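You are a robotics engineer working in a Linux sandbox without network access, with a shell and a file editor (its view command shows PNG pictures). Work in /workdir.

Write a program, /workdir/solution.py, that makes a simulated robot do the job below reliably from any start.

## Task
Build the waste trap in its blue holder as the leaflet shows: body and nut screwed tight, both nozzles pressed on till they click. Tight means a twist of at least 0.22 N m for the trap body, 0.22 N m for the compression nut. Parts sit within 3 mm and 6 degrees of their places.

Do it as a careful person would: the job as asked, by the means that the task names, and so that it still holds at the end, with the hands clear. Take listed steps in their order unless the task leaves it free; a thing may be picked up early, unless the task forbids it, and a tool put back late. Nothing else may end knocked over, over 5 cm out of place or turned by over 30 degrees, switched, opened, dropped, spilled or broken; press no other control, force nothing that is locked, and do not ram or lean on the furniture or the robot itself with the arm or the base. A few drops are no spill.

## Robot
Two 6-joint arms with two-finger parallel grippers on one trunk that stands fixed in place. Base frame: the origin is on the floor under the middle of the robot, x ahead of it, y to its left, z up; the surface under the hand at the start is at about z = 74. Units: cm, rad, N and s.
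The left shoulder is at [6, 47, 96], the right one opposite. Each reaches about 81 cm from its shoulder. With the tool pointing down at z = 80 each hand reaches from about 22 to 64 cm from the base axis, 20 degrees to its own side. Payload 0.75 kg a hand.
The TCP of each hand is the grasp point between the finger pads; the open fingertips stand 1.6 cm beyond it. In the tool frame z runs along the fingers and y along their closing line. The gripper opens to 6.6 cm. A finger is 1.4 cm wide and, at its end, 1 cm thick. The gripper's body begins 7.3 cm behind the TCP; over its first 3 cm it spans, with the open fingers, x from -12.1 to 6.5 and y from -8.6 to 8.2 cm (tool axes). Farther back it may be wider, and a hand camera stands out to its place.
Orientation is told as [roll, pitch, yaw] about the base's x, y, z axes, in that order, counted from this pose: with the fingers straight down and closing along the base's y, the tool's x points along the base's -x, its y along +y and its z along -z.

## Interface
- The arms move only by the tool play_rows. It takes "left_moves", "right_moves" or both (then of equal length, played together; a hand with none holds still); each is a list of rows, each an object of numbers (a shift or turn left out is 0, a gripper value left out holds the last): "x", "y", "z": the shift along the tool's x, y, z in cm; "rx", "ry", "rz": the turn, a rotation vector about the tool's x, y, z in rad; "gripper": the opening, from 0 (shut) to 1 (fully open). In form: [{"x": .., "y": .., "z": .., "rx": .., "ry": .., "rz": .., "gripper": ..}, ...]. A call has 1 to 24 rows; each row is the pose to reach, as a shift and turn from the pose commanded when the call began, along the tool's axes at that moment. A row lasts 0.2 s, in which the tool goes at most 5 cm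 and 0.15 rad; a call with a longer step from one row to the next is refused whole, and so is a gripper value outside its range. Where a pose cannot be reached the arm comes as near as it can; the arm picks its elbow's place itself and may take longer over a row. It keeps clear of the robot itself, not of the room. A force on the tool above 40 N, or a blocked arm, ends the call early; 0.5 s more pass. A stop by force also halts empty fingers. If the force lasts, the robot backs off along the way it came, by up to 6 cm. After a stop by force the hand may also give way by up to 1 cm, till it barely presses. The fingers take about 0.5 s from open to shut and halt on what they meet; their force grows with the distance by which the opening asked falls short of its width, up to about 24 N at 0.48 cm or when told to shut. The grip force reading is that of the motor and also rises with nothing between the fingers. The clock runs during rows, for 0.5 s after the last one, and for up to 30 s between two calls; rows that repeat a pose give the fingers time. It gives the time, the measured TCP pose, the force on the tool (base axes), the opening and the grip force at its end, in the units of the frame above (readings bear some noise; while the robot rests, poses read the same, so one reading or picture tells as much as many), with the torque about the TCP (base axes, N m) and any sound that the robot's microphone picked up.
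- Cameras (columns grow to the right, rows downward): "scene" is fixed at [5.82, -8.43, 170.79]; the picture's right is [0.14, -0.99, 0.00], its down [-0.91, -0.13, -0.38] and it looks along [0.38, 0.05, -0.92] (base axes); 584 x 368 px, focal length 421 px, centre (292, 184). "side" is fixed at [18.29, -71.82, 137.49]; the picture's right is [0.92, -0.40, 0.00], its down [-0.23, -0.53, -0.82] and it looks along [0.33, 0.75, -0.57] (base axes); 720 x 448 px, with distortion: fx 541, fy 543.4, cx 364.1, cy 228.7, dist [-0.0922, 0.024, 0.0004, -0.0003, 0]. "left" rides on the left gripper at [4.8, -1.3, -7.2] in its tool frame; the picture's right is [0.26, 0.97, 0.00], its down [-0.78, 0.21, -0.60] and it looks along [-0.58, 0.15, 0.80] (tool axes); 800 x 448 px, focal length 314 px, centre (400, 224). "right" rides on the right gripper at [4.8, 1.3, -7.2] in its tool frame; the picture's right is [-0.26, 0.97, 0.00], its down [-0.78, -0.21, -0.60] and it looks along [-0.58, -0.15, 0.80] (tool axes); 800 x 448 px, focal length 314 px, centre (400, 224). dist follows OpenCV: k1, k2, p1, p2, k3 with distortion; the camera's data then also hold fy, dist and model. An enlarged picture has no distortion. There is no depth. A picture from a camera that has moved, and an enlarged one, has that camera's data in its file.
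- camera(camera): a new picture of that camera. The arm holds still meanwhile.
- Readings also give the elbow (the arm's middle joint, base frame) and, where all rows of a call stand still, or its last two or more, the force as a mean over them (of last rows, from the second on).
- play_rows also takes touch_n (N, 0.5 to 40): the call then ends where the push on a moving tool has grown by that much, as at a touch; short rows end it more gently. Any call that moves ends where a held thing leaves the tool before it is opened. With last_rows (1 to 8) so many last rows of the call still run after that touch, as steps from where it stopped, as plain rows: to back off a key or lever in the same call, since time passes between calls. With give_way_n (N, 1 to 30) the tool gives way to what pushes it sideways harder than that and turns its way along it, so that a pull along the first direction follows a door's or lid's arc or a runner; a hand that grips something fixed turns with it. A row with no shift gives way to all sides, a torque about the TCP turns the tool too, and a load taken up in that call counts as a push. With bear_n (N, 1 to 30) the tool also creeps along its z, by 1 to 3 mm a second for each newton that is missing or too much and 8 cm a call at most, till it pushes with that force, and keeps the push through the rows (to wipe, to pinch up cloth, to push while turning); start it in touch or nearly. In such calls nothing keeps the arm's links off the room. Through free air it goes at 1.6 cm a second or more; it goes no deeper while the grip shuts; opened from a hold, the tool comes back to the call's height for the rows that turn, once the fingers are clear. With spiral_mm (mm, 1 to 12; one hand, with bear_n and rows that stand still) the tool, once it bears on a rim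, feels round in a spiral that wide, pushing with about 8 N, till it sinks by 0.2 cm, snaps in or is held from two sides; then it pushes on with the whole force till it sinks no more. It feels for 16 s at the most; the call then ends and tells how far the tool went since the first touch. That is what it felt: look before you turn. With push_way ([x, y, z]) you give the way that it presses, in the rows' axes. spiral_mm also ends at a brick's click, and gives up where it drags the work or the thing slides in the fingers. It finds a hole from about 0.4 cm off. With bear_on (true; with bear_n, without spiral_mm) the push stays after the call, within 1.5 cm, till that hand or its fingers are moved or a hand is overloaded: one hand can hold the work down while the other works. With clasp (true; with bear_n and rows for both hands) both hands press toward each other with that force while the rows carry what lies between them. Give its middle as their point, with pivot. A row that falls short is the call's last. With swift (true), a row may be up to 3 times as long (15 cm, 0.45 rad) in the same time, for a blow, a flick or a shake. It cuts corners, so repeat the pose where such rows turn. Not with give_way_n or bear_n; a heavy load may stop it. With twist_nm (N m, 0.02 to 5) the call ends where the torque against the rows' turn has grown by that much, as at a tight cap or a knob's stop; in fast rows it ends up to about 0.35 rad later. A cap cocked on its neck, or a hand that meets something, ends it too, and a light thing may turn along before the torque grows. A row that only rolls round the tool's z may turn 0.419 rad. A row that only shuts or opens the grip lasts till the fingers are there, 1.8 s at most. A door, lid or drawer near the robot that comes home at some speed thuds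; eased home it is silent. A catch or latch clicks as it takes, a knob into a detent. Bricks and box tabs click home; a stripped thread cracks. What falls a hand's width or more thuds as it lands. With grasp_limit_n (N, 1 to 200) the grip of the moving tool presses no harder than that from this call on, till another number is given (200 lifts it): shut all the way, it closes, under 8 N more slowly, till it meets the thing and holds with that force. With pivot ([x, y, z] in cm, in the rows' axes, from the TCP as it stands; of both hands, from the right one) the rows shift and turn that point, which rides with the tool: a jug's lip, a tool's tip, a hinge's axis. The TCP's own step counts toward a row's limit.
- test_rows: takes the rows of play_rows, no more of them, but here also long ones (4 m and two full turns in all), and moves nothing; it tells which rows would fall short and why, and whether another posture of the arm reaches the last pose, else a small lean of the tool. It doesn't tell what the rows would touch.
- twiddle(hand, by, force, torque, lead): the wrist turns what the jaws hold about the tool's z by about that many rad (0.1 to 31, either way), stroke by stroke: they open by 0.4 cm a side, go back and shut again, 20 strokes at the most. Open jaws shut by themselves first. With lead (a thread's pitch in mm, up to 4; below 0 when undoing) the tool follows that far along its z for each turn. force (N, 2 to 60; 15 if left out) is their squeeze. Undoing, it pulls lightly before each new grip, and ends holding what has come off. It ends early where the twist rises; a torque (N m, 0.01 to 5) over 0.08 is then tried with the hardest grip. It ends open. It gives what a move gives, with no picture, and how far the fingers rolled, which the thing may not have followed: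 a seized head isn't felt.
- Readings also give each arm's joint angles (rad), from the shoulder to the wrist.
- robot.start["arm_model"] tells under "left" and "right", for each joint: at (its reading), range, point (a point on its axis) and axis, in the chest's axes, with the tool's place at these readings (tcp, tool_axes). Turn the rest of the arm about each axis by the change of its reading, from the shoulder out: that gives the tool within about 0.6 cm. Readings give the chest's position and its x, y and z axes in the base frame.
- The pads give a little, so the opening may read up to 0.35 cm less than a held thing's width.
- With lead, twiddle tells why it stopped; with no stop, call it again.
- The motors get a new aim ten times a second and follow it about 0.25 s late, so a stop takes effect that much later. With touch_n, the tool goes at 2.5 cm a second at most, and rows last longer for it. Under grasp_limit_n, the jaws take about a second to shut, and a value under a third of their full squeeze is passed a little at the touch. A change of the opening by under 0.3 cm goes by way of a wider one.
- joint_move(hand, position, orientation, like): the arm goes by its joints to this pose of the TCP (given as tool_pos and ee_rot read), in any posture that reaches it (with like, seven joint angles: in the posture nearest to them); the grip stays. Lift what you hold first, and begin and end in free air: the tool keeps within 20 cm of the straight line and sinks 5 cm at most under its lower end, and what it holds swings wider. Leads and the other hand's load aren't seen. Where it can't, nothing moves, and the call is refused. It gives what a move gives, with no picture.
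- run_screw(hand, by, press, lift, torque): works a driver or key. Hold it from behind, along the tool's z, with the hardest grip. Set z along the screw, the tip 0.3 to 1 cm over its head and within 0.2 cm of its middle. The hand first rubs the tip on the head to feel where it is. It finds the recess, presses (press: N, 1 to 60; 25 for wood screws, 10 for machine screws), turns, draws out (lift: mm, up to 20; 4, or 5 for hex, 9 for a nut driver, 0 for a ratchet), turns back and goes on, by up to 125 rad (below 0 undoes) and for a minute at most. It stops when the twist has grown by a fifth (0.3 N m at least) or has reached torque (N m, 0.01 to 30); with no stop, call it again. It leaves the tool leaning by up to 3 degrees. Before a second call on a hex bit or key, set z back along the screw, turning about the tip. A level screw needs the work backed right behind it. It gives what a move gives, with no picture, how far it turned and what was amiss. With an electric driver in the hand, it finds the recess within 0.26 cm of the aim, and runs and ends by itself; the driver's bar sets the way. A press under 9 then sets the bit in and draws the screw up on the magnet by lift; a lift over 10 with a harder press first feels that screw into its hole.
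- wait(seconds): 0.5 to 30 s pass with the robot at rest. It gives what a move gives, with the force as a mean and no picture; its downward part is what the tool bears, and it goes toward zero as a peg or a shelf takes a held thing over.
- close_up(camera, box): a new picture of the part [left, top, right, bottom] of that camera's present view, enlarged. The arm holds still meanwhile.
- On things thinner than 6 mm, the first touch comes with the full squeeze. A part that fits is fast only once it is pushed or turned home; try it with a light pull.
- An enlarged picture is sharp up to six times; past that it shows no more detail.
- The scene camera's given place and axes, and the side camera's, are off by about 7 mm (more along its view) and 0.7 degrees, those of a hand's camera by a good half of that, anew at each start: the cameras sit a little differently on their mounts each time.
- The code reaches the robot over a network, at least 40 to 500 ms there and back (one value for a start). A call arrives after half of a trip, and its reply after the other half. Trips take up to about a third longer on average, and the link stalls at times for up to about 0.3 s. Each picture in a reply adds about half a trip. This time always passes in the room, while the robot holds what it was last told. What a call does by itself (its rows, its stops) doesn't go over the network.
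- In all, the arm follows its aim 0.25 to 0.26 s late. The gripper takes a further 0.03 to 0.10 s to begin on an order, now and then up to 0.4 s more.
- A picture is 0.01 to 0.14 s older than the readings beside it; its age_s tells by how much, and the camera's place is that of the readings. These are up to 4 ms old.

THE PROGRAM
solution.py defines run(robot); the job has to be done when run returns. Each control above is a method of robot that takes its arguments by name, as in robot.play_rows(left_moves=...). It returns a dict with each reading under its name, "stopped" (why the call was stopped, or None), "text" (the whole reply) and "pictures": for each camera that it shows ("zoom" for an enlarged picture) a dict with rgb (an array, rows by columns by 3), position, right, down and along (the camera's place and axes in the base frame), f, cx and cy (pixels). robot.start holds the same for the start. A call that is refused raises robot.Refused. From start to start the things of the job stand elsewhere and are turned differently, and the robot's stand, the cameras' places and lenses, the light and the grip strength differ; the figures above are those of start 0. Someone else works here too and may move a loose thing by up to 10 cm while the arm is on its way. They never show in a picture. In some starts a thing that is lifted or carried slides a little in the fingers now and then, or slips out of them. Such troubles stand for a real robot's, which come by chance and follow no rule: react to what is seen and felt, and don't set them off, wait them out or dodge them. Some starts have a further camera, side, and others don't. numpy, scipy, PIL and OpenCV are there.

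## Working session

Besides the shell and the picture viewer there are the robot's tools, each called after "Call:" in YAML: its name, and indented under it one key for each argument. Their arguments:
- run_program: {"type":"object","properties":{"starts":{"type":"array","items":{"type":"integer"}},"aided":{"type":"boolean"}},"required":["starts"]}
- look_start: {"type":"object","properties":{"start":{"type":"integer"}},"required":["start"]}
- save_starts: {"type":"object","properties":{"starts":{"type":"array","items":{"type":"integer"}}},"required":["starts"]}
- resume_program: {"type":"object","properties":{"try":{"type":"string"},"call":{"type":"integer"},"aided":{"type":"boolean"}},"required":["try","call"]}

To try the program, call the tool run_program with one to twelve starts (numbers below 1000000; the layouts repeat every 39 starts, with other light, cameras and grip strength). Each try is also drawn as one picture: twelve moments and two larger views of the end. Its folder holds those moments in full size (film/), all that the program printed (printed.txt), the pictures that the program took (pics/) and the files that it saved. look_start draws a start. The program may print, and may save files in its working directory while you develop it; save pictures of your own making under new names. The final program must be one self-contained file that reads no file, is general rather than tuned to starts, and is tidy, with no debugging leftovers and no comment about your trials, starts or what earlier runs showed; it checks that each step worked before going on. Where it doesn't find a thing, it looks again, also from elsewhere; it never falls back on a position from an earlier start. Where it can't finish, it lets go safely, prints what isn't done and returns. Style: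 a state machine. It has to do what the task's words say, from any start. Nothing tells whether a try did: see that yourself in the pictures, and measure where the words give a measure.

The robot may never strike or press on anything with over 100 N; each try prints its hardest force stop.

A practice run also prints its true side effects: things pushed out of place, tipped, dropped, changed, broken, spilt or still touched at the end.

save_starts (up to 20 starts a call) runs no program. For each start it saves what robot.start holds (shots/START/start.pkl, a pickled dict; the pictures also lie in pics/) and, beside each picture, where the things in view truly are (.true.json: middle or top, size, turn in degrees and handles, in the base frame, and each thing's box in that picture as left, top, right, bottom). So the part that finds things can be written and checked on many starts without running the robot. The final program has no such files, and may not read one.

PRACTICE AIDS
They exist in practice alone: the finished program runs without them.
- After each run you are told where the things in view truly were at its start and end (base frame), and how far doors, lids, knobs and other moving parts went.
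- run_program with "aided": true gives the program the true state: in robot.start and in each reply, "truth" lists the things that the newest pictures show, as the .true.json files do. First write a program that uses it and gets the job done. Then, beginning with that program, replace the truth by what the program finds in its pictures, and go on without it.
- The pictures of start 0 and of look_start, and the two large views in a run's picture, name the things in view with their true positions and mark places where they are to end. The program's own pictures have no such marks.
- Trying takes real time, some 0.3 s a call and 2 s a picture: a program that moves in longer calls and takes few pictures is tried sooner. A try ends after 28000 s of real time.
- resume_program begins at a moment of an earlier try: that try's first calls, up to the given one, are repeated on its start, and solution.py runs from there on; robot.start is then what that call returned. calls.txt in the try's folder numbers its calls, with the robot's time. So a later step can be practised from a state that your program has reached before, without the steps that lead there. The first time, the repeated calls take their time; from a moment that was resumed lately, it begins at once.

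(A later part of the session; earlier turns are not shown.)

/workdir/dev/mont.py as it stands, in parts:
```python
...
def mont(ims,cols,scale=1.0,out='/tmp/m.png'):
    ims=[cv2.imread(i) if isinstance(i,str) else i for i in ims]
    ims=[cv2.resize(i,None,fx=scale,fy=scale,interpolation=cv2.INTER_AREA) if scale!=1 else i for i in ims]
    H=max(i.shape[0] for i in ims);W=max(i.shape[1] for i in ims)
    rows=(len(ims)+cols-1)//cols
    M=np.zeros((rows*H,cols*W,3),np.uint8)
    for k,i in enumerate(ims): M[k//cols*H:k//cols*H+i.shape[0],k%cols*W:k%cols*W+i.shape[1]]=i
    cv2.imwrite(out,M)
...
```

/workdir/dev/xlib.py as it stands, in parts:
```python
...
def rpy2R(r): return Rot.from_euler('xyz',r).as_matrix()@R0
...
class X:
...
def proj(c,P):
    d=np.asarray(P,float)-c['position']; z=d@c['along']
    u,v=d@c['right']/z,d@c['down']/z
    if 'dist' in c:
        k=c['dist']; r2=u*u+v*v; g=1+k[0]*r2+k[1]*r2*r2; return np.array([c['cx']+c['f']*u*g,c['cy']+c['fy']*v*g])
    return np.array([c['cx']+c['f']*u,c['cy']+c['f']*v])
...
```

View /tmp/m1.png

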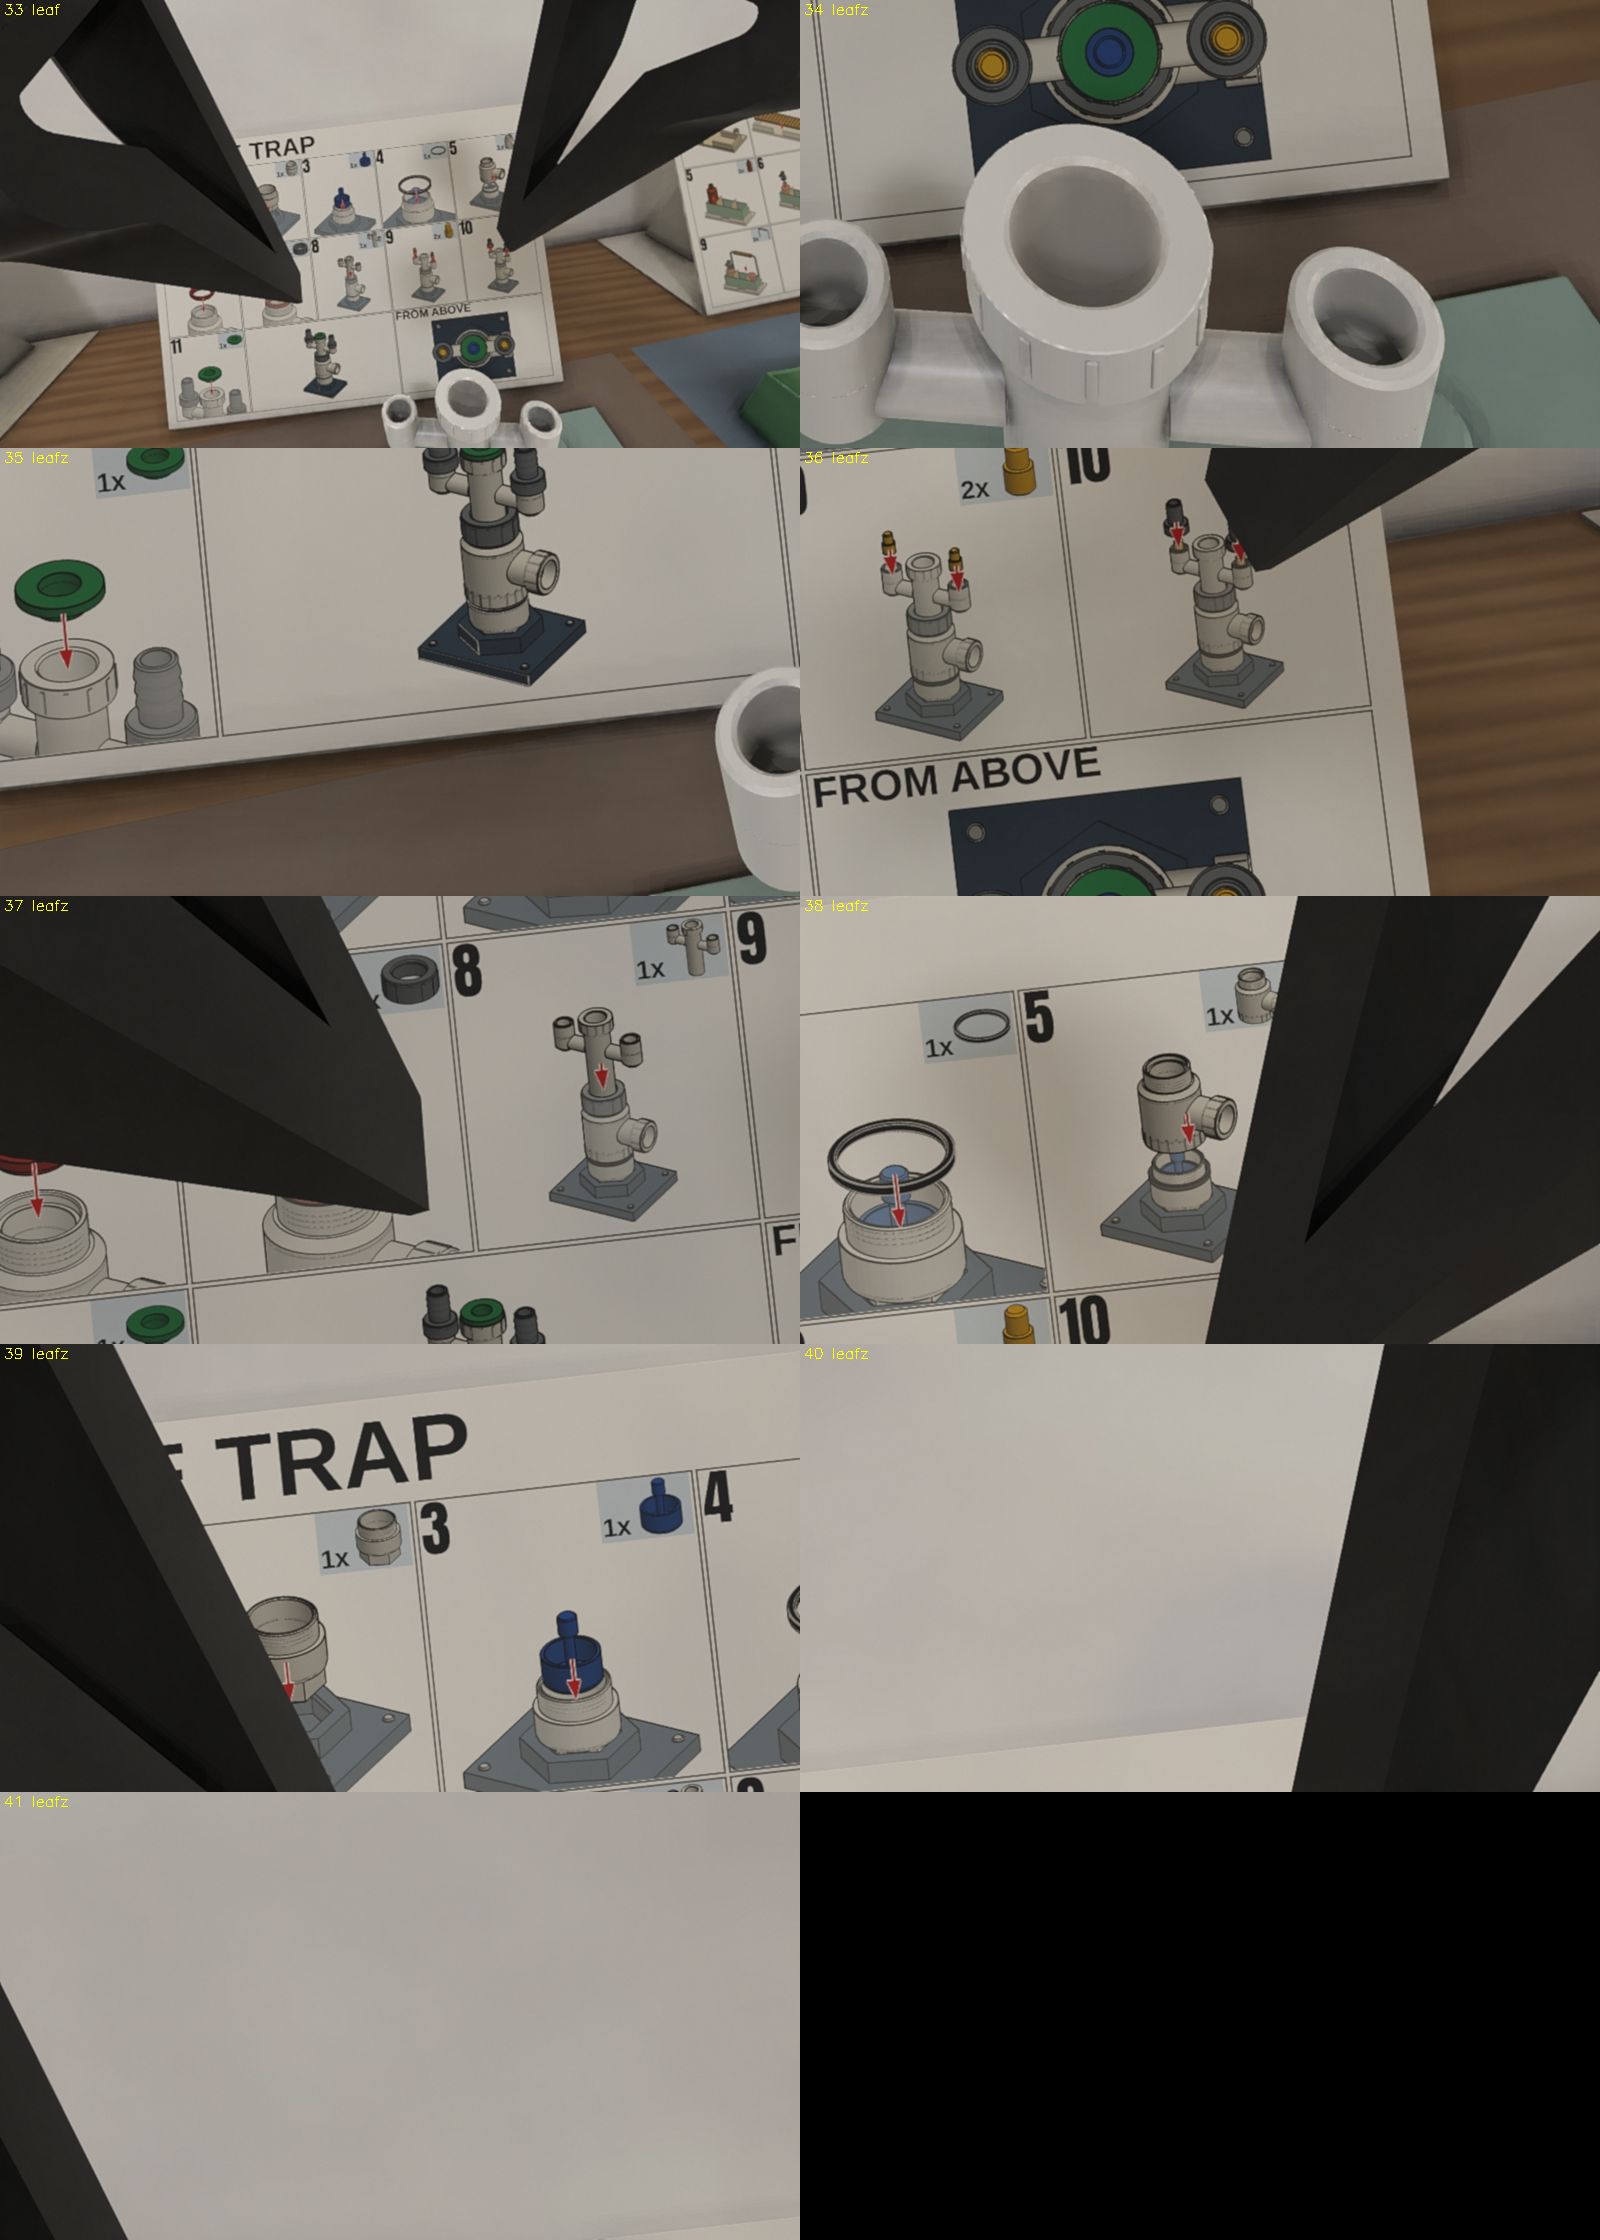

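View /tmp/m.png

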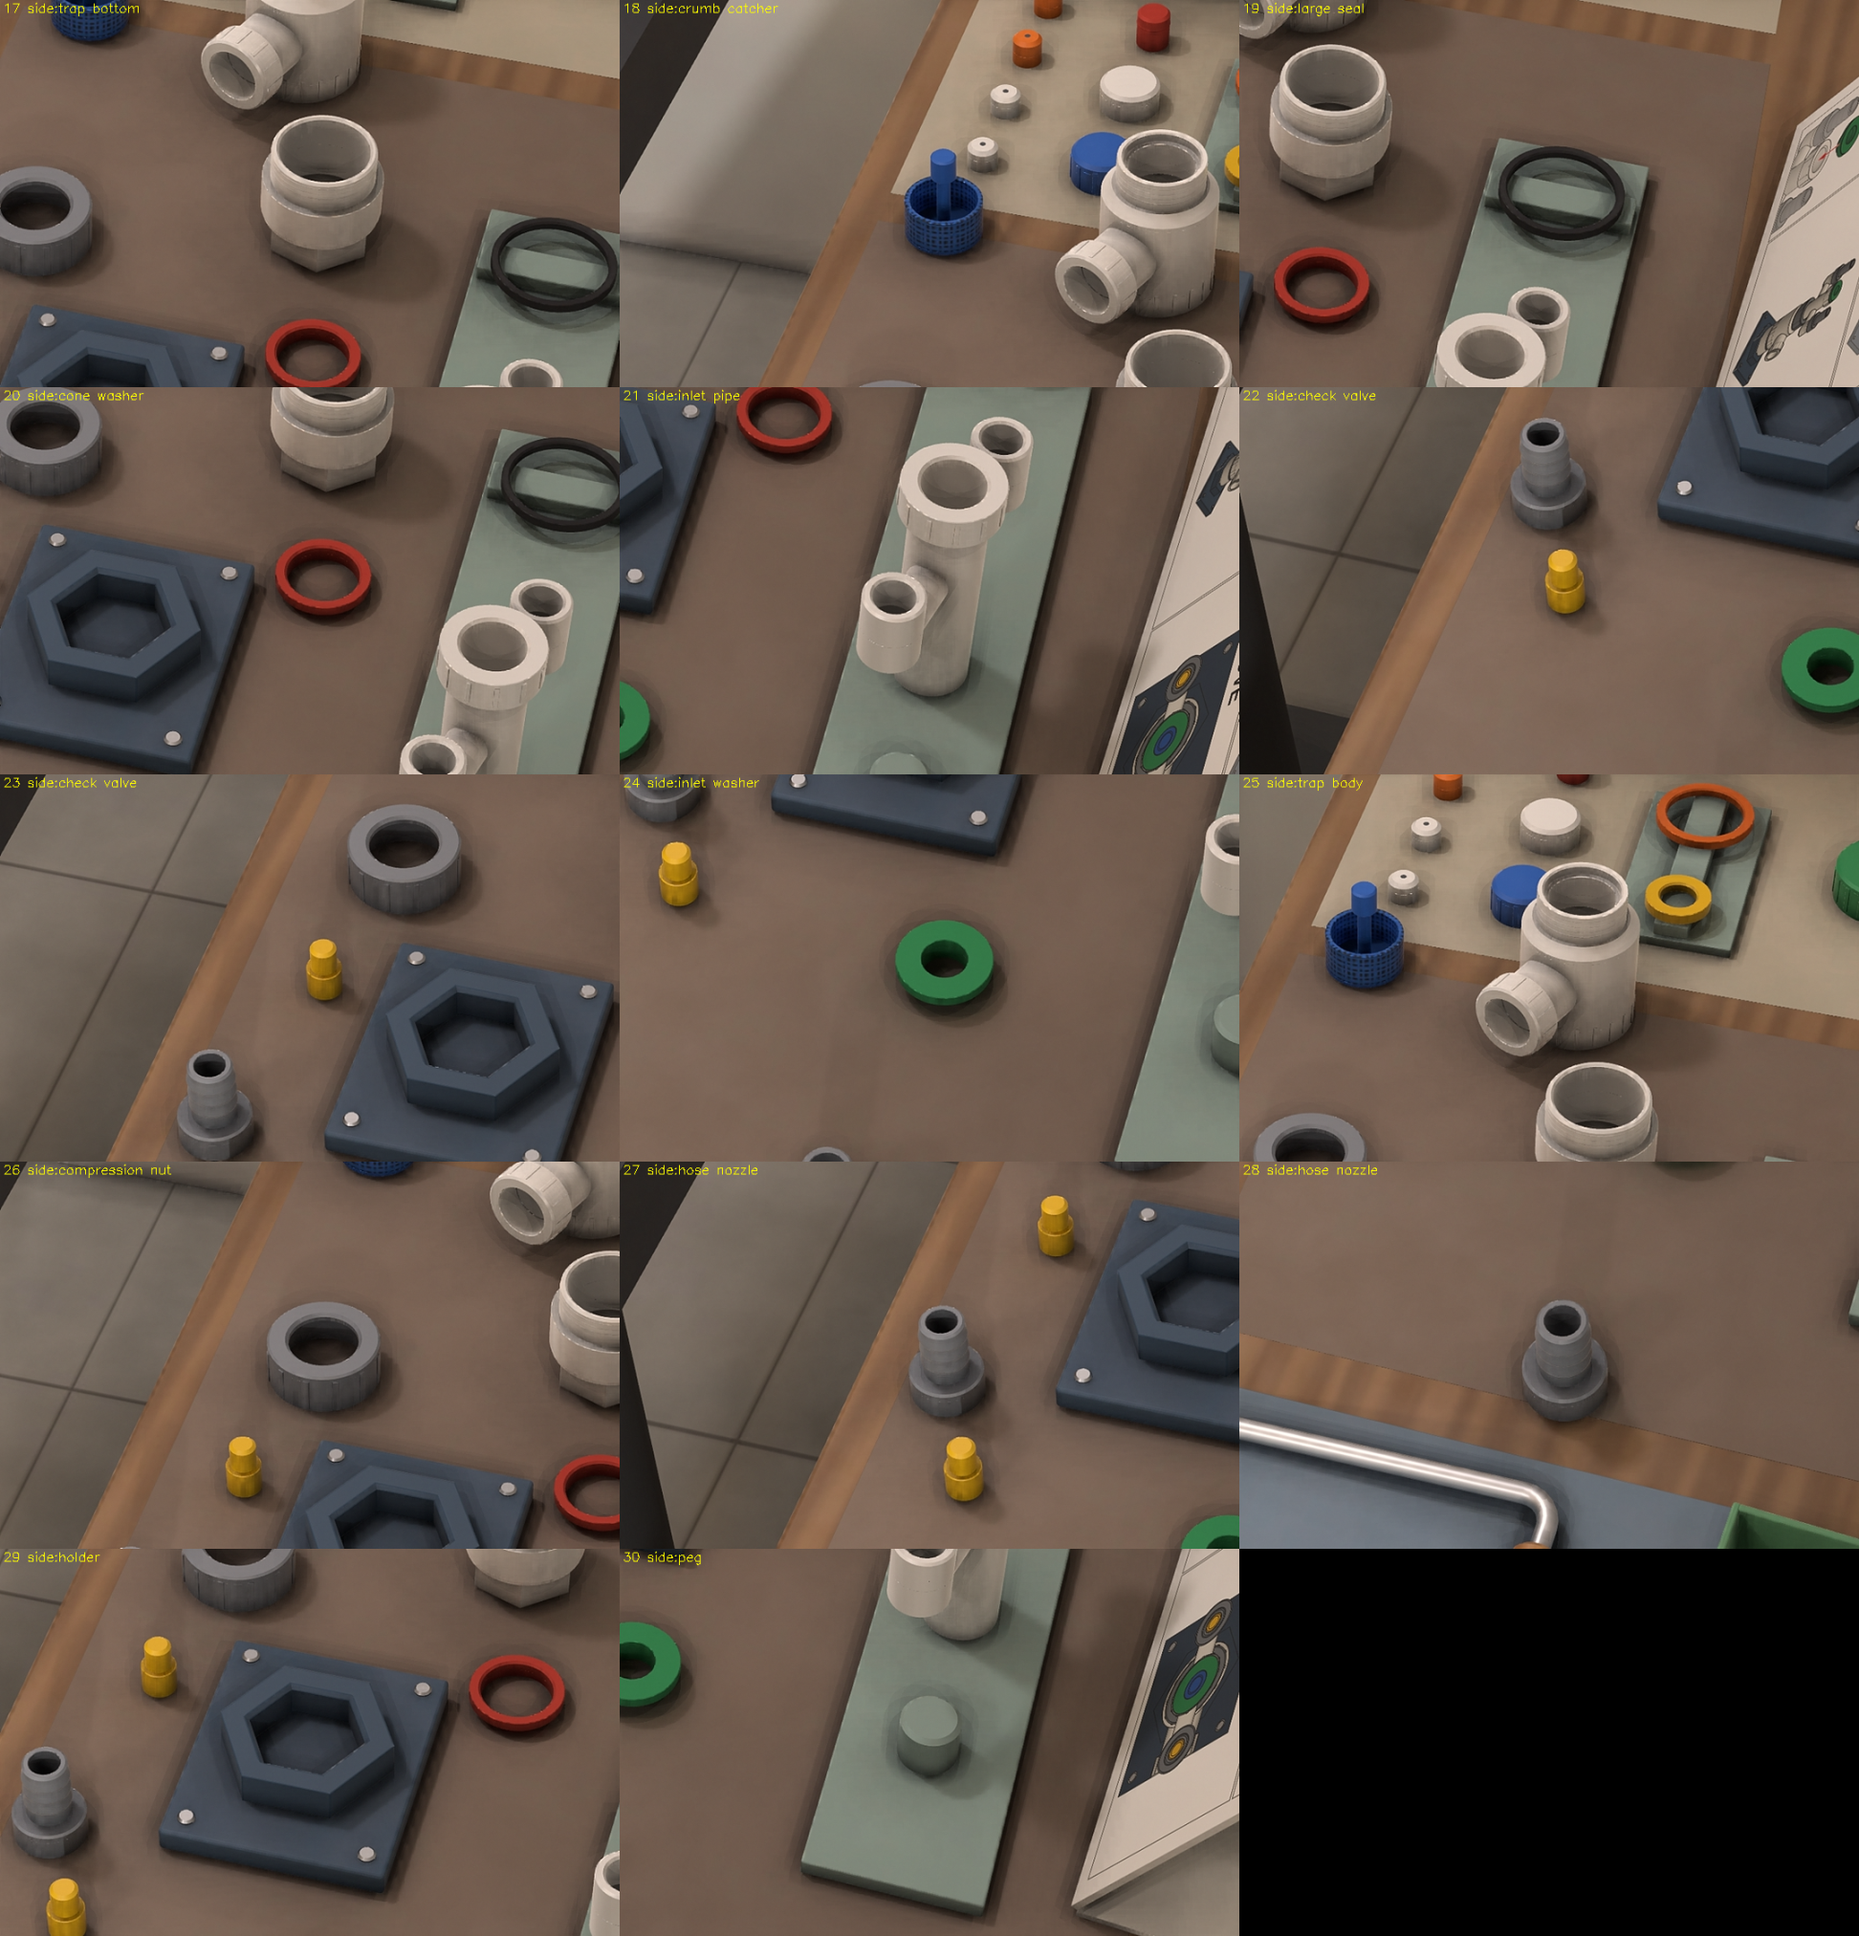

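```bash
cd /workdir
cat > dev/kin.py <<'EOF'
import numpy as np
from scipy.spatial.transform import Rotation as Rot
def rv(v): return Rot.from_rotvec(v).as_matrix()
def lg(R): return Rot.from_matrix(R).as_rotvec()
def RX(a): c,s=np.cos(a),np.sin(a); return np.array([[1,0,0],[0,c,-s],[0,s,c]])
def RY(a): c,s=np.cos(a),np.sin(a); return np.array([[c,0,s],[0,1,0],[-s,0,c]])
def RZ(a): c,s=np.cos(a),np.sin(a); return np.array([[c,-s,0],[s,c,0],[0,0,1]])
def poe(m,q):
    R=np.eye(3);p=np.zeros(3)
    for a,pt,q0,qi in zip(m['axis'],m['point'],m['at'],q):
        a=np.array(a);pt=np.array(pt)
        if not a.any(): continue
        Ri=rv(a/np.linalg.norm(a)*(qi-q0)); p=p+R@(pt-Ri@pt); R=R@Ri
    return R@np.array(m['tcp'])+p+[0,0,96], R@np.array(m['tool_axes']).T
def fk(side,q):
    s=1 if side=='left' else -1
    R=RZ(-s*q[0])@RY(q[1]); p=np.array([6,47*s,96.])+R@[5.955,0,30]
    R=R@RY(q[3]-np.pi/2); p=p+R@[30,0,0]
    R=R@RX(-s*q[4])@RY(q[5])@RX(-s*q[6]); p=p+R@[19.97,0,0]
    return p,R@RY(np.pi/2)
EOF
cat > /tmp/b.py <<'EOF'
import pickle,sys
sys.path.insert(0,'dev')
from kin import *
from xlib import rpy2R
L=pickle.load(open('runs/003_start8/log.pkl','rb'))
for i,e in enumerate(L['log']):
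    if e['name']!='play_rows': continue
    h='left' if 'left_moves' in e['args'] else 'right'
    r=e['reply']; q=r[h+'_joint angles']; p=np.array(r[h+'_tool_pos']);R=rpy2R(r[h+'_ee_rot'])
    a,A=poe(L['start']['arm_model'][h],q); b,B=fk(h,q)
    print(h[0],np.round(q,2),(a-p).round(2),np.degrees(lg(A@R.T)).round(1),(b-p).round(2),np.degrees(lg(B@R.T)).round(1))
EOF
python3 /tmp/b.py
```

```text
l [ 0.1  -0.56  0.    2.12  0.01  1.58  0.1 ] [ 0.01  0.01 -0.03] [ 0.   0.1 -0. ] [ 0.01  0.01 -0.02] [ 0.   0.1 -0.1]
r [ 0.1  -0.56  0.    2.12  0.01  1.58  0.1 ] [ 0.   -0.02 -0.01] [ 0. -0. -0.] [-0.01 -0.01 -0.  ] [0. 0. 0.]
r [ 0.85  0.41  0.    1.1  -0.21  1.35  0.67] [-0.01 -0.04 -0.05] [-0.1  0.1 -0.1] [-0.02 -0.04 -0.04] [-0.1  0.1 -0. ]
r [ 0.85  0.41  0.    1.1  -0.21  1.35  0.67] [ 0.02 -0.01  0.03] [ 0.1 -0.1 -0. ] [ 0.01 -0.    0.03] [ 0.1 -0.1  0. ]
r [ 0.85  0.41  0.    1.1  -0.21  1.35  0.67] [ 0.01 -0.02  0.03] [-0.1 -0.1  0. ] [ 0.01 -0.02  0.04] [-0.1 -0.   0.1]
r [ 0.83  0.53  0.    1.15 -0.    1.45  0.13] [ 0.03 -0.03  0.03] [ 0.  -0.1 -0. ] [ 0.03 -0.03  0.04] [ 0.  -0.1  0. ]
r [ 0.83  0.59  0.    1.28 -0.    1.26  0.13] [ 0.   -0.   -0.01] [-0.1 -0.  -0. ] [-0.01 -0.   -0.  ] [-0.1  0.   0. ]
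r [0.83 0.6  0.   1.29 0.   1.25 0.83] [ 0.02 -0.02 -0.05] [ 0.  0. -0.] [ 0.02 -0.01 -0.04] [0.  0.1 0. ]
r [0.83 0.6  0.   1.29 0.   1.25 1.62] [ 0.01 -0.02 -0.01] [-0.1  0.   0.1] [ 0.01 -0.02 -0.  ] [-0.1  0.1  0.1]
r [ 0.83  0.6   0.    1.29  0.    1.25 -0.67] [-0.    0.01  0.01] [ 0.  0. -0.] [-0.01  0.01  0.02] [-0.  0.  0.]
r [ 0.83  0.6   0.    1.29  0.    1.25 -1.47] [0.   0.02 0.01] [ 0.1 -0.   0. ] [0.   0.01 0.02] [ 0.1 -0.   0.1]
r [ 0.83  0.36  0.    1.81 -0.01  0.48  0.04] [0.02 0.02 0.04] [-0.  -0.1  0.1] [0.02 0.02 0.04] [-0.  -0.1  0.1]
r [ 0.84  0.18  0.    2.19 -0.43  0.06  0.46] [-0.02  0.03  0.  ] [-0. -0.  0.] [-0.03  0.02  0.01] [-0.1  0.   0.1]
r [0.83 0.71 0.   0.88 0.   1.63 0.12] [ 0.01 -0.03 -0.04] [0.1 0.1 0. ] [ 0.   -0.03 -0.03] [0.  0.1 0.1]
r [ 0.22 -0.43  0.    1.97 -0.03  1.66  0.22] [ 0.01 -0.02 -0.02] [-0.1  0.1 -0.1] [ 0.   -0.01 -0.02] [-0.1  0.1 -0. ]
l [ 0.93  0.46  0.    1.28 -0.    1.4   0.23] [-0.01 -0.   -0.02] [-0.  0.  0.] [-0.01  0.   -0.01] [-0.   0.1 -0. ]
l [ 0.93  0.53  0.    1.39 -0.    1.21  0.23] [-0.01  0.02 -0.02] [-0.  0. -0.] [-0.01  0.02 -0.02] [ 0.   0.1 -0.1]
l [ 0.93  0.54  0.    1.39 -0.01  1.21  0.92] [-0.04  0.03 -0.03] [0. 0. 0.] [-0.04  0.03 -0.03] [ 0.   0.1 -0. ]
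l [ 0.93  0.54  0.    1.39 -0.    1.21  1.73] [-0.03 -0.03 -0.06] [ 0.   0.1 -0. ] [-0.03 -0.03 -0.05] [-0.   0.1 -0.1]
l [ 0.93  0.54  0.    1.39 -0.    1.2  -0.56] [-0.   -0.04 -0.  ] [-0.1 -0.  -0. ] [-0.   -0.04  0.01] [-0.1 -0.  -0.1]
l [ 0.93  0.54  0.    1.39 -0.01  1.21 -1.36] [-0.01 -0.02 -0.  ] [-0.  -0.1 -0. ] [-0.   -0.02  0.01] [ 0.  -0.1 -0.1]
l [ 0.96  0.32  0.    1.88 -0.18  0.47  0.3 ] [-0.03  0.02 -0.04] [-0.   0.1 -0. ] [-0.03  0.02 -0.04] [ 0.   0.1 -0.1]
l [ 0.99  0.    0.    2.4  -1.94  0.14  2.08] [-0.01  0.01 -0.01] [ 0. -0.  0.] [-0.01  0.01 -0.02] [ 0.1 -0.  -0. ]
l [ 0.99  0.    0.    2.4  -1.77  0.14  1.89] [ 0.   -0.01 -0.02] [-0.   0.1 -0. ] [ 0.   -0.   -0.03] [ 0.   0.1 -0.1]
```

```bash
cd /workdir; cat > dev/p0_head.py <<'EOF'
"""Builds the waste trap in its holder, step by step as the leaflet shows.

Units are cm, rad, N and s. Poses are 4 x 4 matrices in the base frame unless said otherwise.
"""
import itertools

import cv2
import numpy as np
from scipy import ndimage
from scipy.spatial import ConvexHull
from scipy.spatial.transform import Rotation

TABLE = 74.0
UP = np.array([0.0, 0.0, 1.0])


# ---------------------------------------------------------------- poses

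def rot_x(a):
    c, s = np.cos(a), np.sin(a)
    return np.array([[1, 0, 0], [0, c, -s], [0, s, c]])


def rot_y(a):
    c, s = np.cos(a), np.sin(a)
    return np.array([[c, 0, s], [0, 1, 0], [-s, 0, c]])


def rot_z(a):
    c, s = np.cos(a), np.sin(a)
    return np.array([[c, -s, 0], [s, c, 0], [0, 0, 1]])


def rot_exp(w):
    return cv2.Rodrigues(np.array(w, float))[0]


def rot_log(R):
    return Rotation.from_matrix(R).as_rotvec()


def pose(p=(0, 0, 0), R=None):
    T = np.eye(4)
    T[:3, 3] = p
    if R is not None:
        T[:3, :3] = R
    return T


def inverse(T):
    return pose(-T[:3, :3].T @ T[:3, 3], T[:3, :3].T)


def carry(T, points):
    return np.asarray(points, float) @ T[:3, :3].T + T[:3, 3]


def twist(T):
    """Shift and rotation vector of a pose, as six numbers."""
    return np.concatenate([T[:3, 3], rot_log(T[:3, :3])])


def untwist(x):
    return pose(x[:3], rot_exp(x[3:]))


def shifted(T, d):
    return pose(T[:3, 3] + d, T[:3, :3])


def unit(v):
    v = np.asarray(v, float)
    return v / (np.linalg.norm(v, axis=-1, keepdims=True) + 1e-12)


def wrap(a, period=2 * np.pi):
    return (a + period / 2) % period - period / 2


def swing(a, b):
    """The smallest rotation that takes direction a to direction b."""
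    a, b = unit(a), unit(b)
    n = np.cross(a, b)
    return rot_exp(unit(n) * np.arctan2(np.linalg.norm(n), a @ b))


def heading(T):
    return np.arctan2(T[1, 0], T[0, 0])


def lean(T):
    return np.arccos(np.clip(T[2, 2], -1, 1))


EOF
cat > dev/p1_solid.py <<'EOF'
# ---------------------------------------------------------------- shapes

(NOTHING, MAT, SLATE, SAGE, WHITE, GREY, YELLOW, RED, GREEN, BLUE, BLACK, STEEL) = range(12)


class Lathe:
    """A piece turned about its z axis. The profile runs outward along the foot, up, and in again."""

    def __init__(self, profile, paint, at=None):
        self.paint, self.at = paint, np.eye(4) if at is None else at
        profile = np.array(profile, float)
        self.a, self.b = profile, np.roll(profile, -1, axis=0)
        run = self.b - self.a
        self.normal = unit(np.stack([run[:, 1], -run[:, 0]], axis=1))
        self.real = np.maximum(self.a[:, 0], self.b[:, 0]) > 1e-6
        ring = [[np.cos(t), np.sin(t)] for t in np.arange(12) * np.pi / 6]
        self.corners = carry(self.at, [[r * c, r * s, z] for r, z in profile for c, s in ring])

    def cast(self, eye, rays):
        """Distance to the first hit of each ray, and the surface normal there."""
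        o, d = carry(inverse(self.at), eye), rays @ self.at[:3, :3]
        a, b, n = self.a[self.real], self.b[self.real], self.normal[self.real]
        flat = np.abs(n[:, 0]) < 1e-6
        slope = -n[:, 1] / np.where(flat, 1, n[:, 0])
        r0, dr = a[:, 0] + slope * (o[2] - a[:, 1]), slope * d[:, 2:]
        dd, od = (d[:, :2] ** 2).sum(axis=1, keepdims=True), (d[:, :2] @ o[:2])[:, None]
        A, B, C = dd - dr * dr, od - r0 * dr, o[:2] @ o[:2] - r0 * r0
        with np.errstate(all="ignore"):
            t = (-B - np.sign(n[:, 0]) * np.sqrt(B * B - A * C)) / A
            t = np.where(flat, (a[:, 1] - o[2]) / d[:, 2:], t)
            r, z = np.sqrt(o[:2] @ o[:2] + 2 * od * t + dd * t * t), o[2] + t * d[:, 2:]
            run = b - a
            share = ((r - a[:, 0]) * run[:, 0] + (z - a[:, 1]) * run[:, 1]) / (run ** 2).sum(axis=1)
            on = np.abs((r - a[:, 0]) * n[:, 0] + (z - a[:, 1]) * n[:, 1]) < 1e-3
            t = np.where(on & (share >= 0) & (share <= 1) & (t > 0), t, np.inf)
        k = t.argmin(axis=1)
        t = t[np.arange(len(k)), k]
        out = unit((o + np.where(np.isfinite(t), t, 0)[:, None] * d)[:, :2])
        return t, np.column_stack([out * n[k, :1], n[k, 1]]) @ self.at[:3, :3].T

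    def edges(self, eye, gap):
        """Points and tangents along the creases and outlines that may show from eye."""
        o = carry(inverse(self.at), eye)
        far, bearing = np.hypot(o[0], o[1]) + 1e-9, np.arctan2(o[1], o[0])
        points, tangents = [], []
        for i, ((r, z), n, before) in enumerate(zip(self.a, self.normal, np.roll(self.normal, 1, axis=0))):
            if r > 1e-6:
                count = int(np.clip(2 * np.pi * r / gap, 10, 72))
                t = (np.arange(count) + 0.5) * 2 * np.pi / count
                outward = far * np.cos(t) - r
                front, front_before = (m[0] * outward + m[1] * (o[2] - z) > 0 for m in (n, before))
                t = bearing + t[(front | front_before) if n @ before < 0.6 else (front != front_before)]
                points.append(np.column_stack([r * np.cos(t), r * np.sin(t), np.full(len(t), z)]))
                tangents.append(np.column_stack([-np.sin(t), np.cos(t), 0 * t]))
            run = self.b[i] - self.a[i]
            count = int(min(np.hypot(*run) / gap + 0.5, 24))
            if n[0] > 0.05 and count and abs(c := (r - n[1] * (o[2] - z) / n[0]) / far) < 1:
                rz = self.a[i] + np.outer((np.arange(count) + 0.5) / count, run)
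                for t in (bearing + np.arccos(c), bearing - np.arccos(c)):
                    spin = np.array([[np.cos(t), np.sin(t), 0], [0, 0, 1]])
                    points.append(rz @ spin)
                    tangents.append(np.tile(unit(run @ spin), (count, 1)))
        return carry(self.at, np.vstack(points)), np.vstack(tangents) @ self.at[:3, :3].T


class Block:
    """A convex piece with flat faces. A plain one only hides things: its edges are not looked for."""

    def __init__(self, corners, paint, plain=False):
        self.paint, self.corners = paint, np.array(corners, float)
        hull = ConvexHull(self.corners)
        planes = hull.equations
        self.planes = planes[np.unique(planes.round(5) + 0.0, axis=0, return_index=True)[1]]
        found = {tuple(sorted(set(hull.simplices[i]) & set(hull.simplices[j]))): (planes[i], planes[j])
                 for i, near in enumerate(hull.neighbors) for j in near
                 if planes[i, :3] @ planes[j, :3] < 0.995 and not plain}
        self.lines = [(*self.corners[list(ends)], *found[ends]) for ends in sorted(found)]

    def cast(self, eye, rays):
        toward, height = rays @ self.planes[:, :3].T, self.planes[:, :3] @ eye + self.planes[:, 3]
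        with np.errstate(all="ignore"):
            t = -height / toward
        enter = np.where(toward < 0, t, -np.inf)
        first, last = enter.max(axis=1), np.where(toward >= 0, t, np.inf).min(axis=1)
        return np.where((first <= last) & (first > 0), first, np.inf), self.planes[enter.argmax(axis=1), :3]

    def edges(self, eye, gap):
        points, tangents = [np.zeros((0, 3))], [np.zeros((0, 3))]
        for a, b, p, q in self.lines:
            if max(p[:3] @ eye + p[3], q[:3] @ eye + q[3]) > 0:
                count = int(min(np.linalg.norm(b - a) / gap + 0.4, 40))
                points.append(a + np.outer((np.arange(count) + 0.5) / max(count, 1), b - a))
                tangents.append(np.tile(unit(b - a), (count, 1)))
        return np.vstack(points), np.vstack(tangents)


def prism(outline, low, high, paint, plain=False):
    return Block([[x, y, z] for z in (low, high) for x, y in outline], paint, plain)


def box(x0, x1, y0, y1, low, high, paint, plain=False):
    return prism([(x0, y0), (x1, y0), (x1, y1), (x0, y1)], low, high, paint, plain)


def hexagon(radius):
    return [(radius * np.cos(t), radius * np.sin(t)) for t in np.arange(6) * np.pi / 3]


class Solid:
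    """A rigid thing made of pieces."""

    def __init__(self, *pieces):
        self.pieces = pieces
        self.corners = np.vstack([piece.corners for piece in pieces])
        self.balls = []
        for piece in pieces:
            middle = (piece.corners.min(axis=0) + piece.corners.max(axis=0)) / 2
            self.balls.append((middle, 1.05 * np.linalg.norm(piece.corners - middle, axis=1).max()))
        self.middle = (self.corners.min(axis=0) + self.corners.max(axis=0)) / 2

    def edges(self, eye, gap):
        points, tangents = zip(*(piece.edges(eye, gap) for piece in self.pieces))
        return np.vstack(points), np.vstack(tangents)


def cast(placed, eye, rays):
    """What unit rays from eye meet among (solid, pose) pairs: distance, normal, paint and index."""
    n = len(rays)
    depth, normal, paint, index = np.full(n, np.inf), np.zeros((n, 3)), np.zeros(n, int), np.full(n, -1)
    for k, (solid, T) in enumerate(placed):
        o, d = carry(inverse(T), eye), rays @ T[:3, :3]
        for piece, (middle, radius) in zip(solid.pieces, solid.balls):
            to = middle - o
            outside = to @ to - radius ** 2
            near = np.flatnonzero(d @ to > (np.sqrt(outside) if outside > 0 else -np.inf))
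            if len(near):
                t, facing = piece.cast(o, d[near])
                first = t < depth[near]
                near = near[first]
                depth[near], normal[near] = t[first], facing[first] @ T[:3, :3].T
                paint[near], index[near] = piece.paint, k
    return depth, normal, paint, index


EOF
cat > dev/shapes0.py <<'EOF'
# parametrised shapes for offline measuring
from lib import *
import json,os
P=dict(
 holder=dict(hx=5.,hy=6.,t=1.0,ro=4.1,ri=2.85,top=2.2,floor=1.0,sx=4.,sy=5.,sr=.33,sh=.15),
 board=dict(hx=3.6,hy=19.,t=.8,ribx=3.4,riby0=14.2,riby1=15.8,ribt=1.6,pegy=-12.,pegr=1.2,pegt=3.),
 bottom=dict(hex=2.66,h1=2.0,R=2.8,h2=4.2,rt=2.42,H=5.6,ri=2.15,floor=2.3),
 catcher=dict(R=2.0,h=2.0,ri=1.8,rs=.3,hk=3.7,rk=.5,H=5.),
 seal=dict(R=2.9,ri=2.45,H=.5,c=.1),
 cone=dict(R=2.15,ri=1.68,H=.9,hf=.6,r1=1.9,r0=1.8),
 body=dict(R=2.85,h1=6.2,rt=2.15,H=7.8,ri=1.95,ho=3.7,ro=1.7,x1=4.5,x2=6.,Ro=2.05,rio=1.35),
 nut=dict(R=2.62,H=2.2,ri=1.7,t=.3,rin=2.25),
 pipe=dict(R=1.6,H=11.5,Rt=2.05,ht=10.2,ri=1.35,xb=4.8,rb=1.25,b0=7.,b1=10.2,rib=.9,za=8.,ra=.95),
 valve=dict(R=.8,h1=1.5,r=.6,H=2.8,c=.12),
 nozzle=dict(R=1.6,h1=1.3,r=.95,H=4.4,ri=.62,rt=.85),
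 washer=dict(R=2.,H=1.2,hf=.8,r0=1.25,ri=.9),
)
def build(n,p=None):
    class A: pass
    a=A(); a.__dict__.update(p or P[n])
    if n=='holder':
        o,i=hexagon(a.ro),hexagon(a.ri)
        return Solid(box(-a.hx,a.hx,-a.hy,a.hy,0,a.t,SLATE),*[prism([o[k-1],o[k],i[k],i[k-1]],a.t,a.top,SLATE) for k in range(6)],
            *[Lathe([(0,a.t-.1),(a.sr,a.t-.1),(a.sr,a.t+a.sh),(0,a.t+a.sh)],STEEL,pose((x*a.sx,y*a.sy,0))) for x in(-1,1) for y in(-1,1)])
    if n=='board':
        return Solid(box(-a.hx,a.hx,-a.hy,a.hy,0,a.t,SAGE),box(-a.ribx,a.ribx,a.riby0,a.riby1,a.t,a.ribt,SAGE),Lathe([(0,a.t),(a.pegr,a.t),(a.pegr,a.pegt),(0,a.pegt)],SAGE,pose((0,a.pegy,0))))
    if n=='bottom':
        return Solid(prism(hexagon(a.hex),0,a.h1,WHITE),Lathe([(0,a.h1),(a.R,a.h1),(a.R,a.h2),(a.rt,a.h2),(a.rt,a.H),(a.ri,a.H),(a.ri,a.floor),(0,a.floor)],WHITE))
    if n=='catcher':
        return Solid(Lathe([(0,0),(a.R,0),(a.R,a.h),(a.ri,a.h),(a.ri,.2),(a.rs,.2),(a.rs,a.hk),(a.rk,a.hk),(a.rk,a.H),(0,a.H)],BLUE))
    if n=='seal':
        c=a.c
        return Solid(Lathe([(a.ri+c,0),(a.R-c,0),(a.R,c),(a.R,a.H-c),(a.R-c,a.H),(a.ri+c,a.H),(a.ri,a.H-c),(a.ri,c)],BLACK))
    if n=='cone':
        return Solid(Lathe([(a.ri,0),(a.r0,0),(a.r1,a.hf),(a.R,a.hf),(a.R,a.H),(a.ri,a.H)],RED))
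    if n=='body':
        return Solid(Lathe([(0,0),(a.R,0),(a.R,a.h1),(a.rt,a.h1),(a.rt,a.H),(a.ri,a.H),(a.ri,1),(0,1)],WHITE),
            Lathe([(0,2.2),(a.ro,2.2),(a.ro,a.x1),(a.Ro,a.x1),(a.Ro,a.x2),(a.rio,a.x2),(a.rio,3),(0,3)],WHITE,pose((0,0,a.ho),rot_y(np.pi/2))))
    if n=='nut':
        return Solid(Lathe([(a.rin,0),(a.R,0),(a.R,a.H),(a.ri,a.H),(a.ri,a.H-a.t),(a.rin,a.H-a.t)],GREY))
    if n=='pipe':
        return Solid(Lathe([(a.ri,0),(a.R,0),(a.R,a.ht),(a.Rt,a.ht),(a.Rt,a.H),(a.ri,a.H)],WHITE),
            *[Lathe([(0,a.b0),(a.rb,a.b0),(a.rb,a.b1),(a.rib,a.b1),(a.rib,a.b1-1.5),(0,a.b1-1.5)],WHITE,pose((s*a.xb,0,0))) for s in(-1,1)],
            *[Lathe([(0,1.36),(a.ra,1.36),(a.ra,a.xb-.9),(0,a.xb-.9)],WHITE,pose((0,0,a.za),rot_y(s*np.pi/2))) for s in(-1,1)])
    if n=='valve':
        return Solid(Lathe([(0,0),(a.R,0),(a.R,a.h1),(a.r,a.h1),(a.r,a.H-a.c),(a.r-a.c,a.H),(0,a.H)],YELLOW))
    if n=='nozzle':
        return Solid(Lathe([(a.ri,0),(a.R,0),(a.R,a.h1),(a.r,a.h1),(a.r,a.H-.6),(a.rt,a.H),(a.ri,a.H)],GREY))
    if n=='washer':
        return Solid(Lathe([(a.ri,0),(a.r0,0),(a.r0,a.hf),(a.R,a.hf),(a.R,a.H),(a.ri,a.H)],GREEN))
if os.path.exists('/workdir/dev/P.json'):
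    for k,v in json.load(open('/workdir/dev/P.json')).items(): P[k].update({a:b for a,b in v.items() if a in P[k]})
NAME={'trap bottom':'bottom','crumb catcher':'catcher','large seal':'seal','cone washer':'cone','inlet pipe':'pipe','check valve':'valve','inlet washer':'washer','trap body':'body','compression nut':'nut','hose nozzle':'nozzle','parts board':'board'}
EOF
cat > dev/p2_fit.py <<'EOF'
# ---------------------------------------------------------------- fitting shapes to pictures

class Link:
    """A pose relative to a parent, with the belief it started from. No spread means it is fixed."""

    def __init__(self, T, spread=None):
        self.T = T.copy()
        self.believe(spread)

    def believe(self, spread):
        self.mean, self.spread = self.T.copy(), None if spread is None else np.array(spread, float)


class Frame:
    """A chain of links from the base frame. With a solid, it is a thing in the room."""

    def __init__(self, *links, solid=None):
        self.links, self.solid = links, solid

    @property
    def T(self):
        T = np.eye(4)
        for link in self.links:
            T = T @ link.T
        return T


class View:
    """A picture and the frame of its camera."""

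    def __init__(self, picture, camera):
        self.camera, self.f = camera, picture["f"]
        self.centre = np.array([picture["cx"], picture["cy"]]) - 0.5
        self.rgb = cv2.GaussianBlur(picture["rgb"].astype(np.float32), (0, 0), 0.6)
        self.size = np.array(self.rgb.shape[1::-1])

    def project(self, points):
        local = carry(inverse(self.camera.T), points)
        return self.centre + self.f * local[..., :2] / np.maximum(local[..., 2:], 1e-3)

    def rays(self, pixels):
        local = np.column_stack([(pixels - self.centre) / self.f, np.ones(len(pixels))])
        return unit(local) @ self.camera.T[:3, :3].T

    def holds(self, pixels, margin=3):
        return ((pixels > margin) & (pixels < self.size - 1 - margin)).all(axis=-1)


def camera_pose(picture):
    axes = np.column_stack([picture[k] for k in ("right", "down", "along")])
    return pose(picture["position"], Rotation.from_matrix(axes).as_matrix())


def lookup(image, pixels):
    flat = pixels.reshape(len(pixels), -1, 2).astype(np.float32)
    found = cv2.remap(image, flat[..., 0], flat[..., 1], cv2.INTER_LINEAR, borderMode=cv2.BORDER_REPLICATE)
    return found.reshape(*pixels.shape[:-1], -1)


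class Outline:
    """Points on the edges of one thing that a view should show, and where it does show them."""

    def __init__(self, view, thing, room, spacing=7.0):
        self.view, self.thing = view, thing
        T, eye = thing.T, view.camera.T[:3, 3]
        self.eye = carry(inverse(T), eye)
        self.gap = spacing * np.linalg.norm(self.eye - thing.solid.middle) / view.f
        points, tangents = thing.solid.edges(self.eye, self.gap)
        pixels = view.project(carry(T, points))
        self.kept = np.flatnonzero(view.holds(pixels))
        self.points, self.pixels = points[self.kept], pixels[self.kept]
        if not len(self.kept):
            return
        along = unit(view.project(carry(T, self.points + 0.01 * tangents[self.kept])) - self.pixels)
        self.across = np.column_stack([-along[:, 1], along[:, 0]])
        sides = np.vstack([self.pixels + s * self.across for s in (0, -1.0, 1.0)])
        depth, normal, paint, index = (a.reshape(3, len(along), *a.shape[1:]) for a in
                                       cast([(t.solid, t.T) for t in room], eye, view.rays(sides)))
        own = np.linalg.norm(carry(T, self.points) - eye, axis=1)
        depth = np.minimum(depth, 1e4)
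        mine = index[1:] == room.index(thing)
        shows = (depth[0] > own - 0.15) & mine.any(axis=0) & (mine | (depth[1:] > own - 0.3)).all(axis=0)
        step = ((paint[1] != paint[2]) | (np.abs(depth[1] - depth[2]) > 0.4 + 6 * own / view.f)
                | ((normal[1] * normal[2]).sum(axis=1) < 0.6))
        good = shows & step
        self.kept, self.points, self.pixels = self.kept[good], self.points[good], self.pixels[good]
        self.across, self.paints = self.across[good], paint[1:, good].T

    def __len__(self):
        return len(self.kept)

    def search(self, reach):
        """Finds the likeliest edges within reach pixels across each point."""
        steps = np.arange(-reach - 3, reach + 3.01, 0.5)
        line = self.pixels[:, None] + steps[:, None] * self.across[:, None]
        along = self.across[:, None, ::-1] * [1, -1]
        colour = sum(lookup(self.view.rgb, line + s * along) for s in (-1.2, 0, 1.2)) / 3
        change = colour[:, 2:] - colour[:, :-2]
        grey = change.mean(axis=2, keepdims=True)
        strength = np.sqrt(grey[..., 0] ** 2 + 3 * ((change - grey) ** 2).sum(axis=2))
        left, middle, right = strength[:, 4:-6], strength[:, 5:-5], strength[:, 6:-4]
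        peak = (middle > left) & (middle >= right)
        offset = steps[6:-6] + 0.25 * (left - right) / np.minimum(left - 2 * middle + right, -1e-6) * peak
        score = peak * middle ** 2 / (middle ** 2 + 4.0 ** 2) * (middle / strength.max(axis=1, keepdims=True).clip(1e-3)) ** 0.5
        score *= self.view.holds(line[:, 6:-6], 1)
        best = np.argsort(-score, axis=1)[:, :4]
        self.offsets, self.scores = np.take_along_axis(offset, best, 1), np.take_along_axis(score, best, 1)

    def misfit(self, tolerance):
        """Each point's distance from its best edge, and the weight that it deserves."""
        moved = ((self.view.project(carry(self.thing.T, self.points)) - self.pixels) * self.across).sum(axis=1)
        miss = moved[:, None] - self.offsets
        weight = self.scores / (1 + (miss / tolerance) ** 2) ** 2
        best = np.arange(len(miss)), weight.argmax(axis=1)
        return miss[best], weight[best]

    def pull(self):
        """How each point's pixel moves across its edge as the point moves in the room."""
        camera = self.view.camera.T
        local = carry(inverse(camera) @ self.thing.T, self.points)
        slant = (self.across * local[:, :2]).sum(axis=1) / local[:, 2]
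        return np.column_stack([self.across, -slant]) * (self.view.f / local[:, 2:]) @ camera[:3, :3].T

    def slopes(self):
        """The same for each loose link between the camera and the thing."""
        pull, points, found = self.pull(), carry(self.thing.T, self.points), {}
        for frame, sign in ((self.thing, 1), (self.view.camera, -1)):
            T = np.eye(4)
            for link in frame.links:
                T = T @ link.T
                if link.spread is not None:
                    slope = np.hstack([pull @ T[:3, :3], np.cross(points - T[:3, 3], pull) @ T[:3, :3]])
                    found[link] = found.get(link, 0) + sign * slope
        return found


EOF
cat > dev/mk.sh <<'EOF'
#!/bin/bash
cd /workdir/dev; cat p[0-9]*.py > lib.py
EOF
chmod +x dev/mk.sh; dev/mk.sh
cat > dev/viz.py <<'EOF'
from lib import *
def draw(view,room,things=None,scale=1,spacing=3.0,color=(0,255,255),outs=None):
    im=np.clip(view.rgb[:,:,::-1],0,255).astype(np.uint8).copy()
    im=cv2.resize(im,None,fx=scale,fy=scale,interpolation=cv2.INTER_CUBIC)
    for t in things or room:
        o=Outline(view,t,room,spacing)
        for p in o.pixels:
            q=((p+.5)*scale-.5).round().astype(int)
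            im[q[1],q[0]]=color
            if scale>=1: im[q[1]:q[1]+2,q[0]:q[0]+2]=color
    return im
EOF
cat > /tmp/c.py <<'EOF'
import sys,pickle,time; sys.path.insert(0,'/workdir/dev')
from shapes0 import *; from viz import *; from mont import mont
L=pickle.load(open('runs/004_start8/log.pkl','rb'))
T={}
for e in L['log']:
    for t in e['reply'].get('truth',[]): T[t['name'],tuple(t['centre'])]=t
print([t for t in T.values() if t['name'] in('leaflet','parts board')], set(k[0] for k in T))
def truth_room(T):
    room=[]
    for t in T:
        n=NAME.get(t['name'])
        if not n: continue
        c=np.array(t['centre']); yaw=np.radians(t['yaw'])
        if n=='board': yaw+=np.pi/2
        R=rot_z(yaw); p=np.array([c[0],c[1],t['foot_top_z'][0]])
        if n=='body': p-=R@[1.55,0,0]
        f=Frame(Link(pose(p,R)),solid=build(n)); f.name=n; room.append(f)
    return room
room=truth_room(T.values())
room.append(Frame(Link(pose((42,-3,74))),solid=build('holder')))
ims=[]
for i in (17,18,21,29,15,4):
    pic=L['log'][i]['reply']['pictures']['zoom']
    v=View(pic,Frame(Link(camera_pose(pic))))
    t=time.time(); ims.append(draw(v,room,spacing=5)); print(time.time()-t)
mont(ims,2)
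EOF
python3 /tmp/c.py
```

```text
[{'name': 'parts board', 'centre': [58.8, -5.0, 75.5], 'size': [38.0, 7.2, 3.0], 'yaw': -91.0, 'tilt': 0, 'foot_top_z': [74.0, 77.0]}, {'name': 'leaflet', 'centre': [76.8, -3.0, 87.3], 'size': [42.0, 19.3, 26.5], 'yaw': -95.0, 'tilt': 0, 'foot_top_z': [74.0, 100.5]}] {'cone washer', 'hose nozzle', 'leaflet', 'inlet washer', 'orange jet', 'drain valve', 'check valve', 'parts board', 'large seal', 'trap body', 'compression nut', 'white jet', 'trap bottom', 'inlet pipe', 'crumb catcher'}
0.11387443542480469
0.07253456115722656
0.0855095386505127
0.10258650779724121
0.07787823677062988
0.028746604919433594
```

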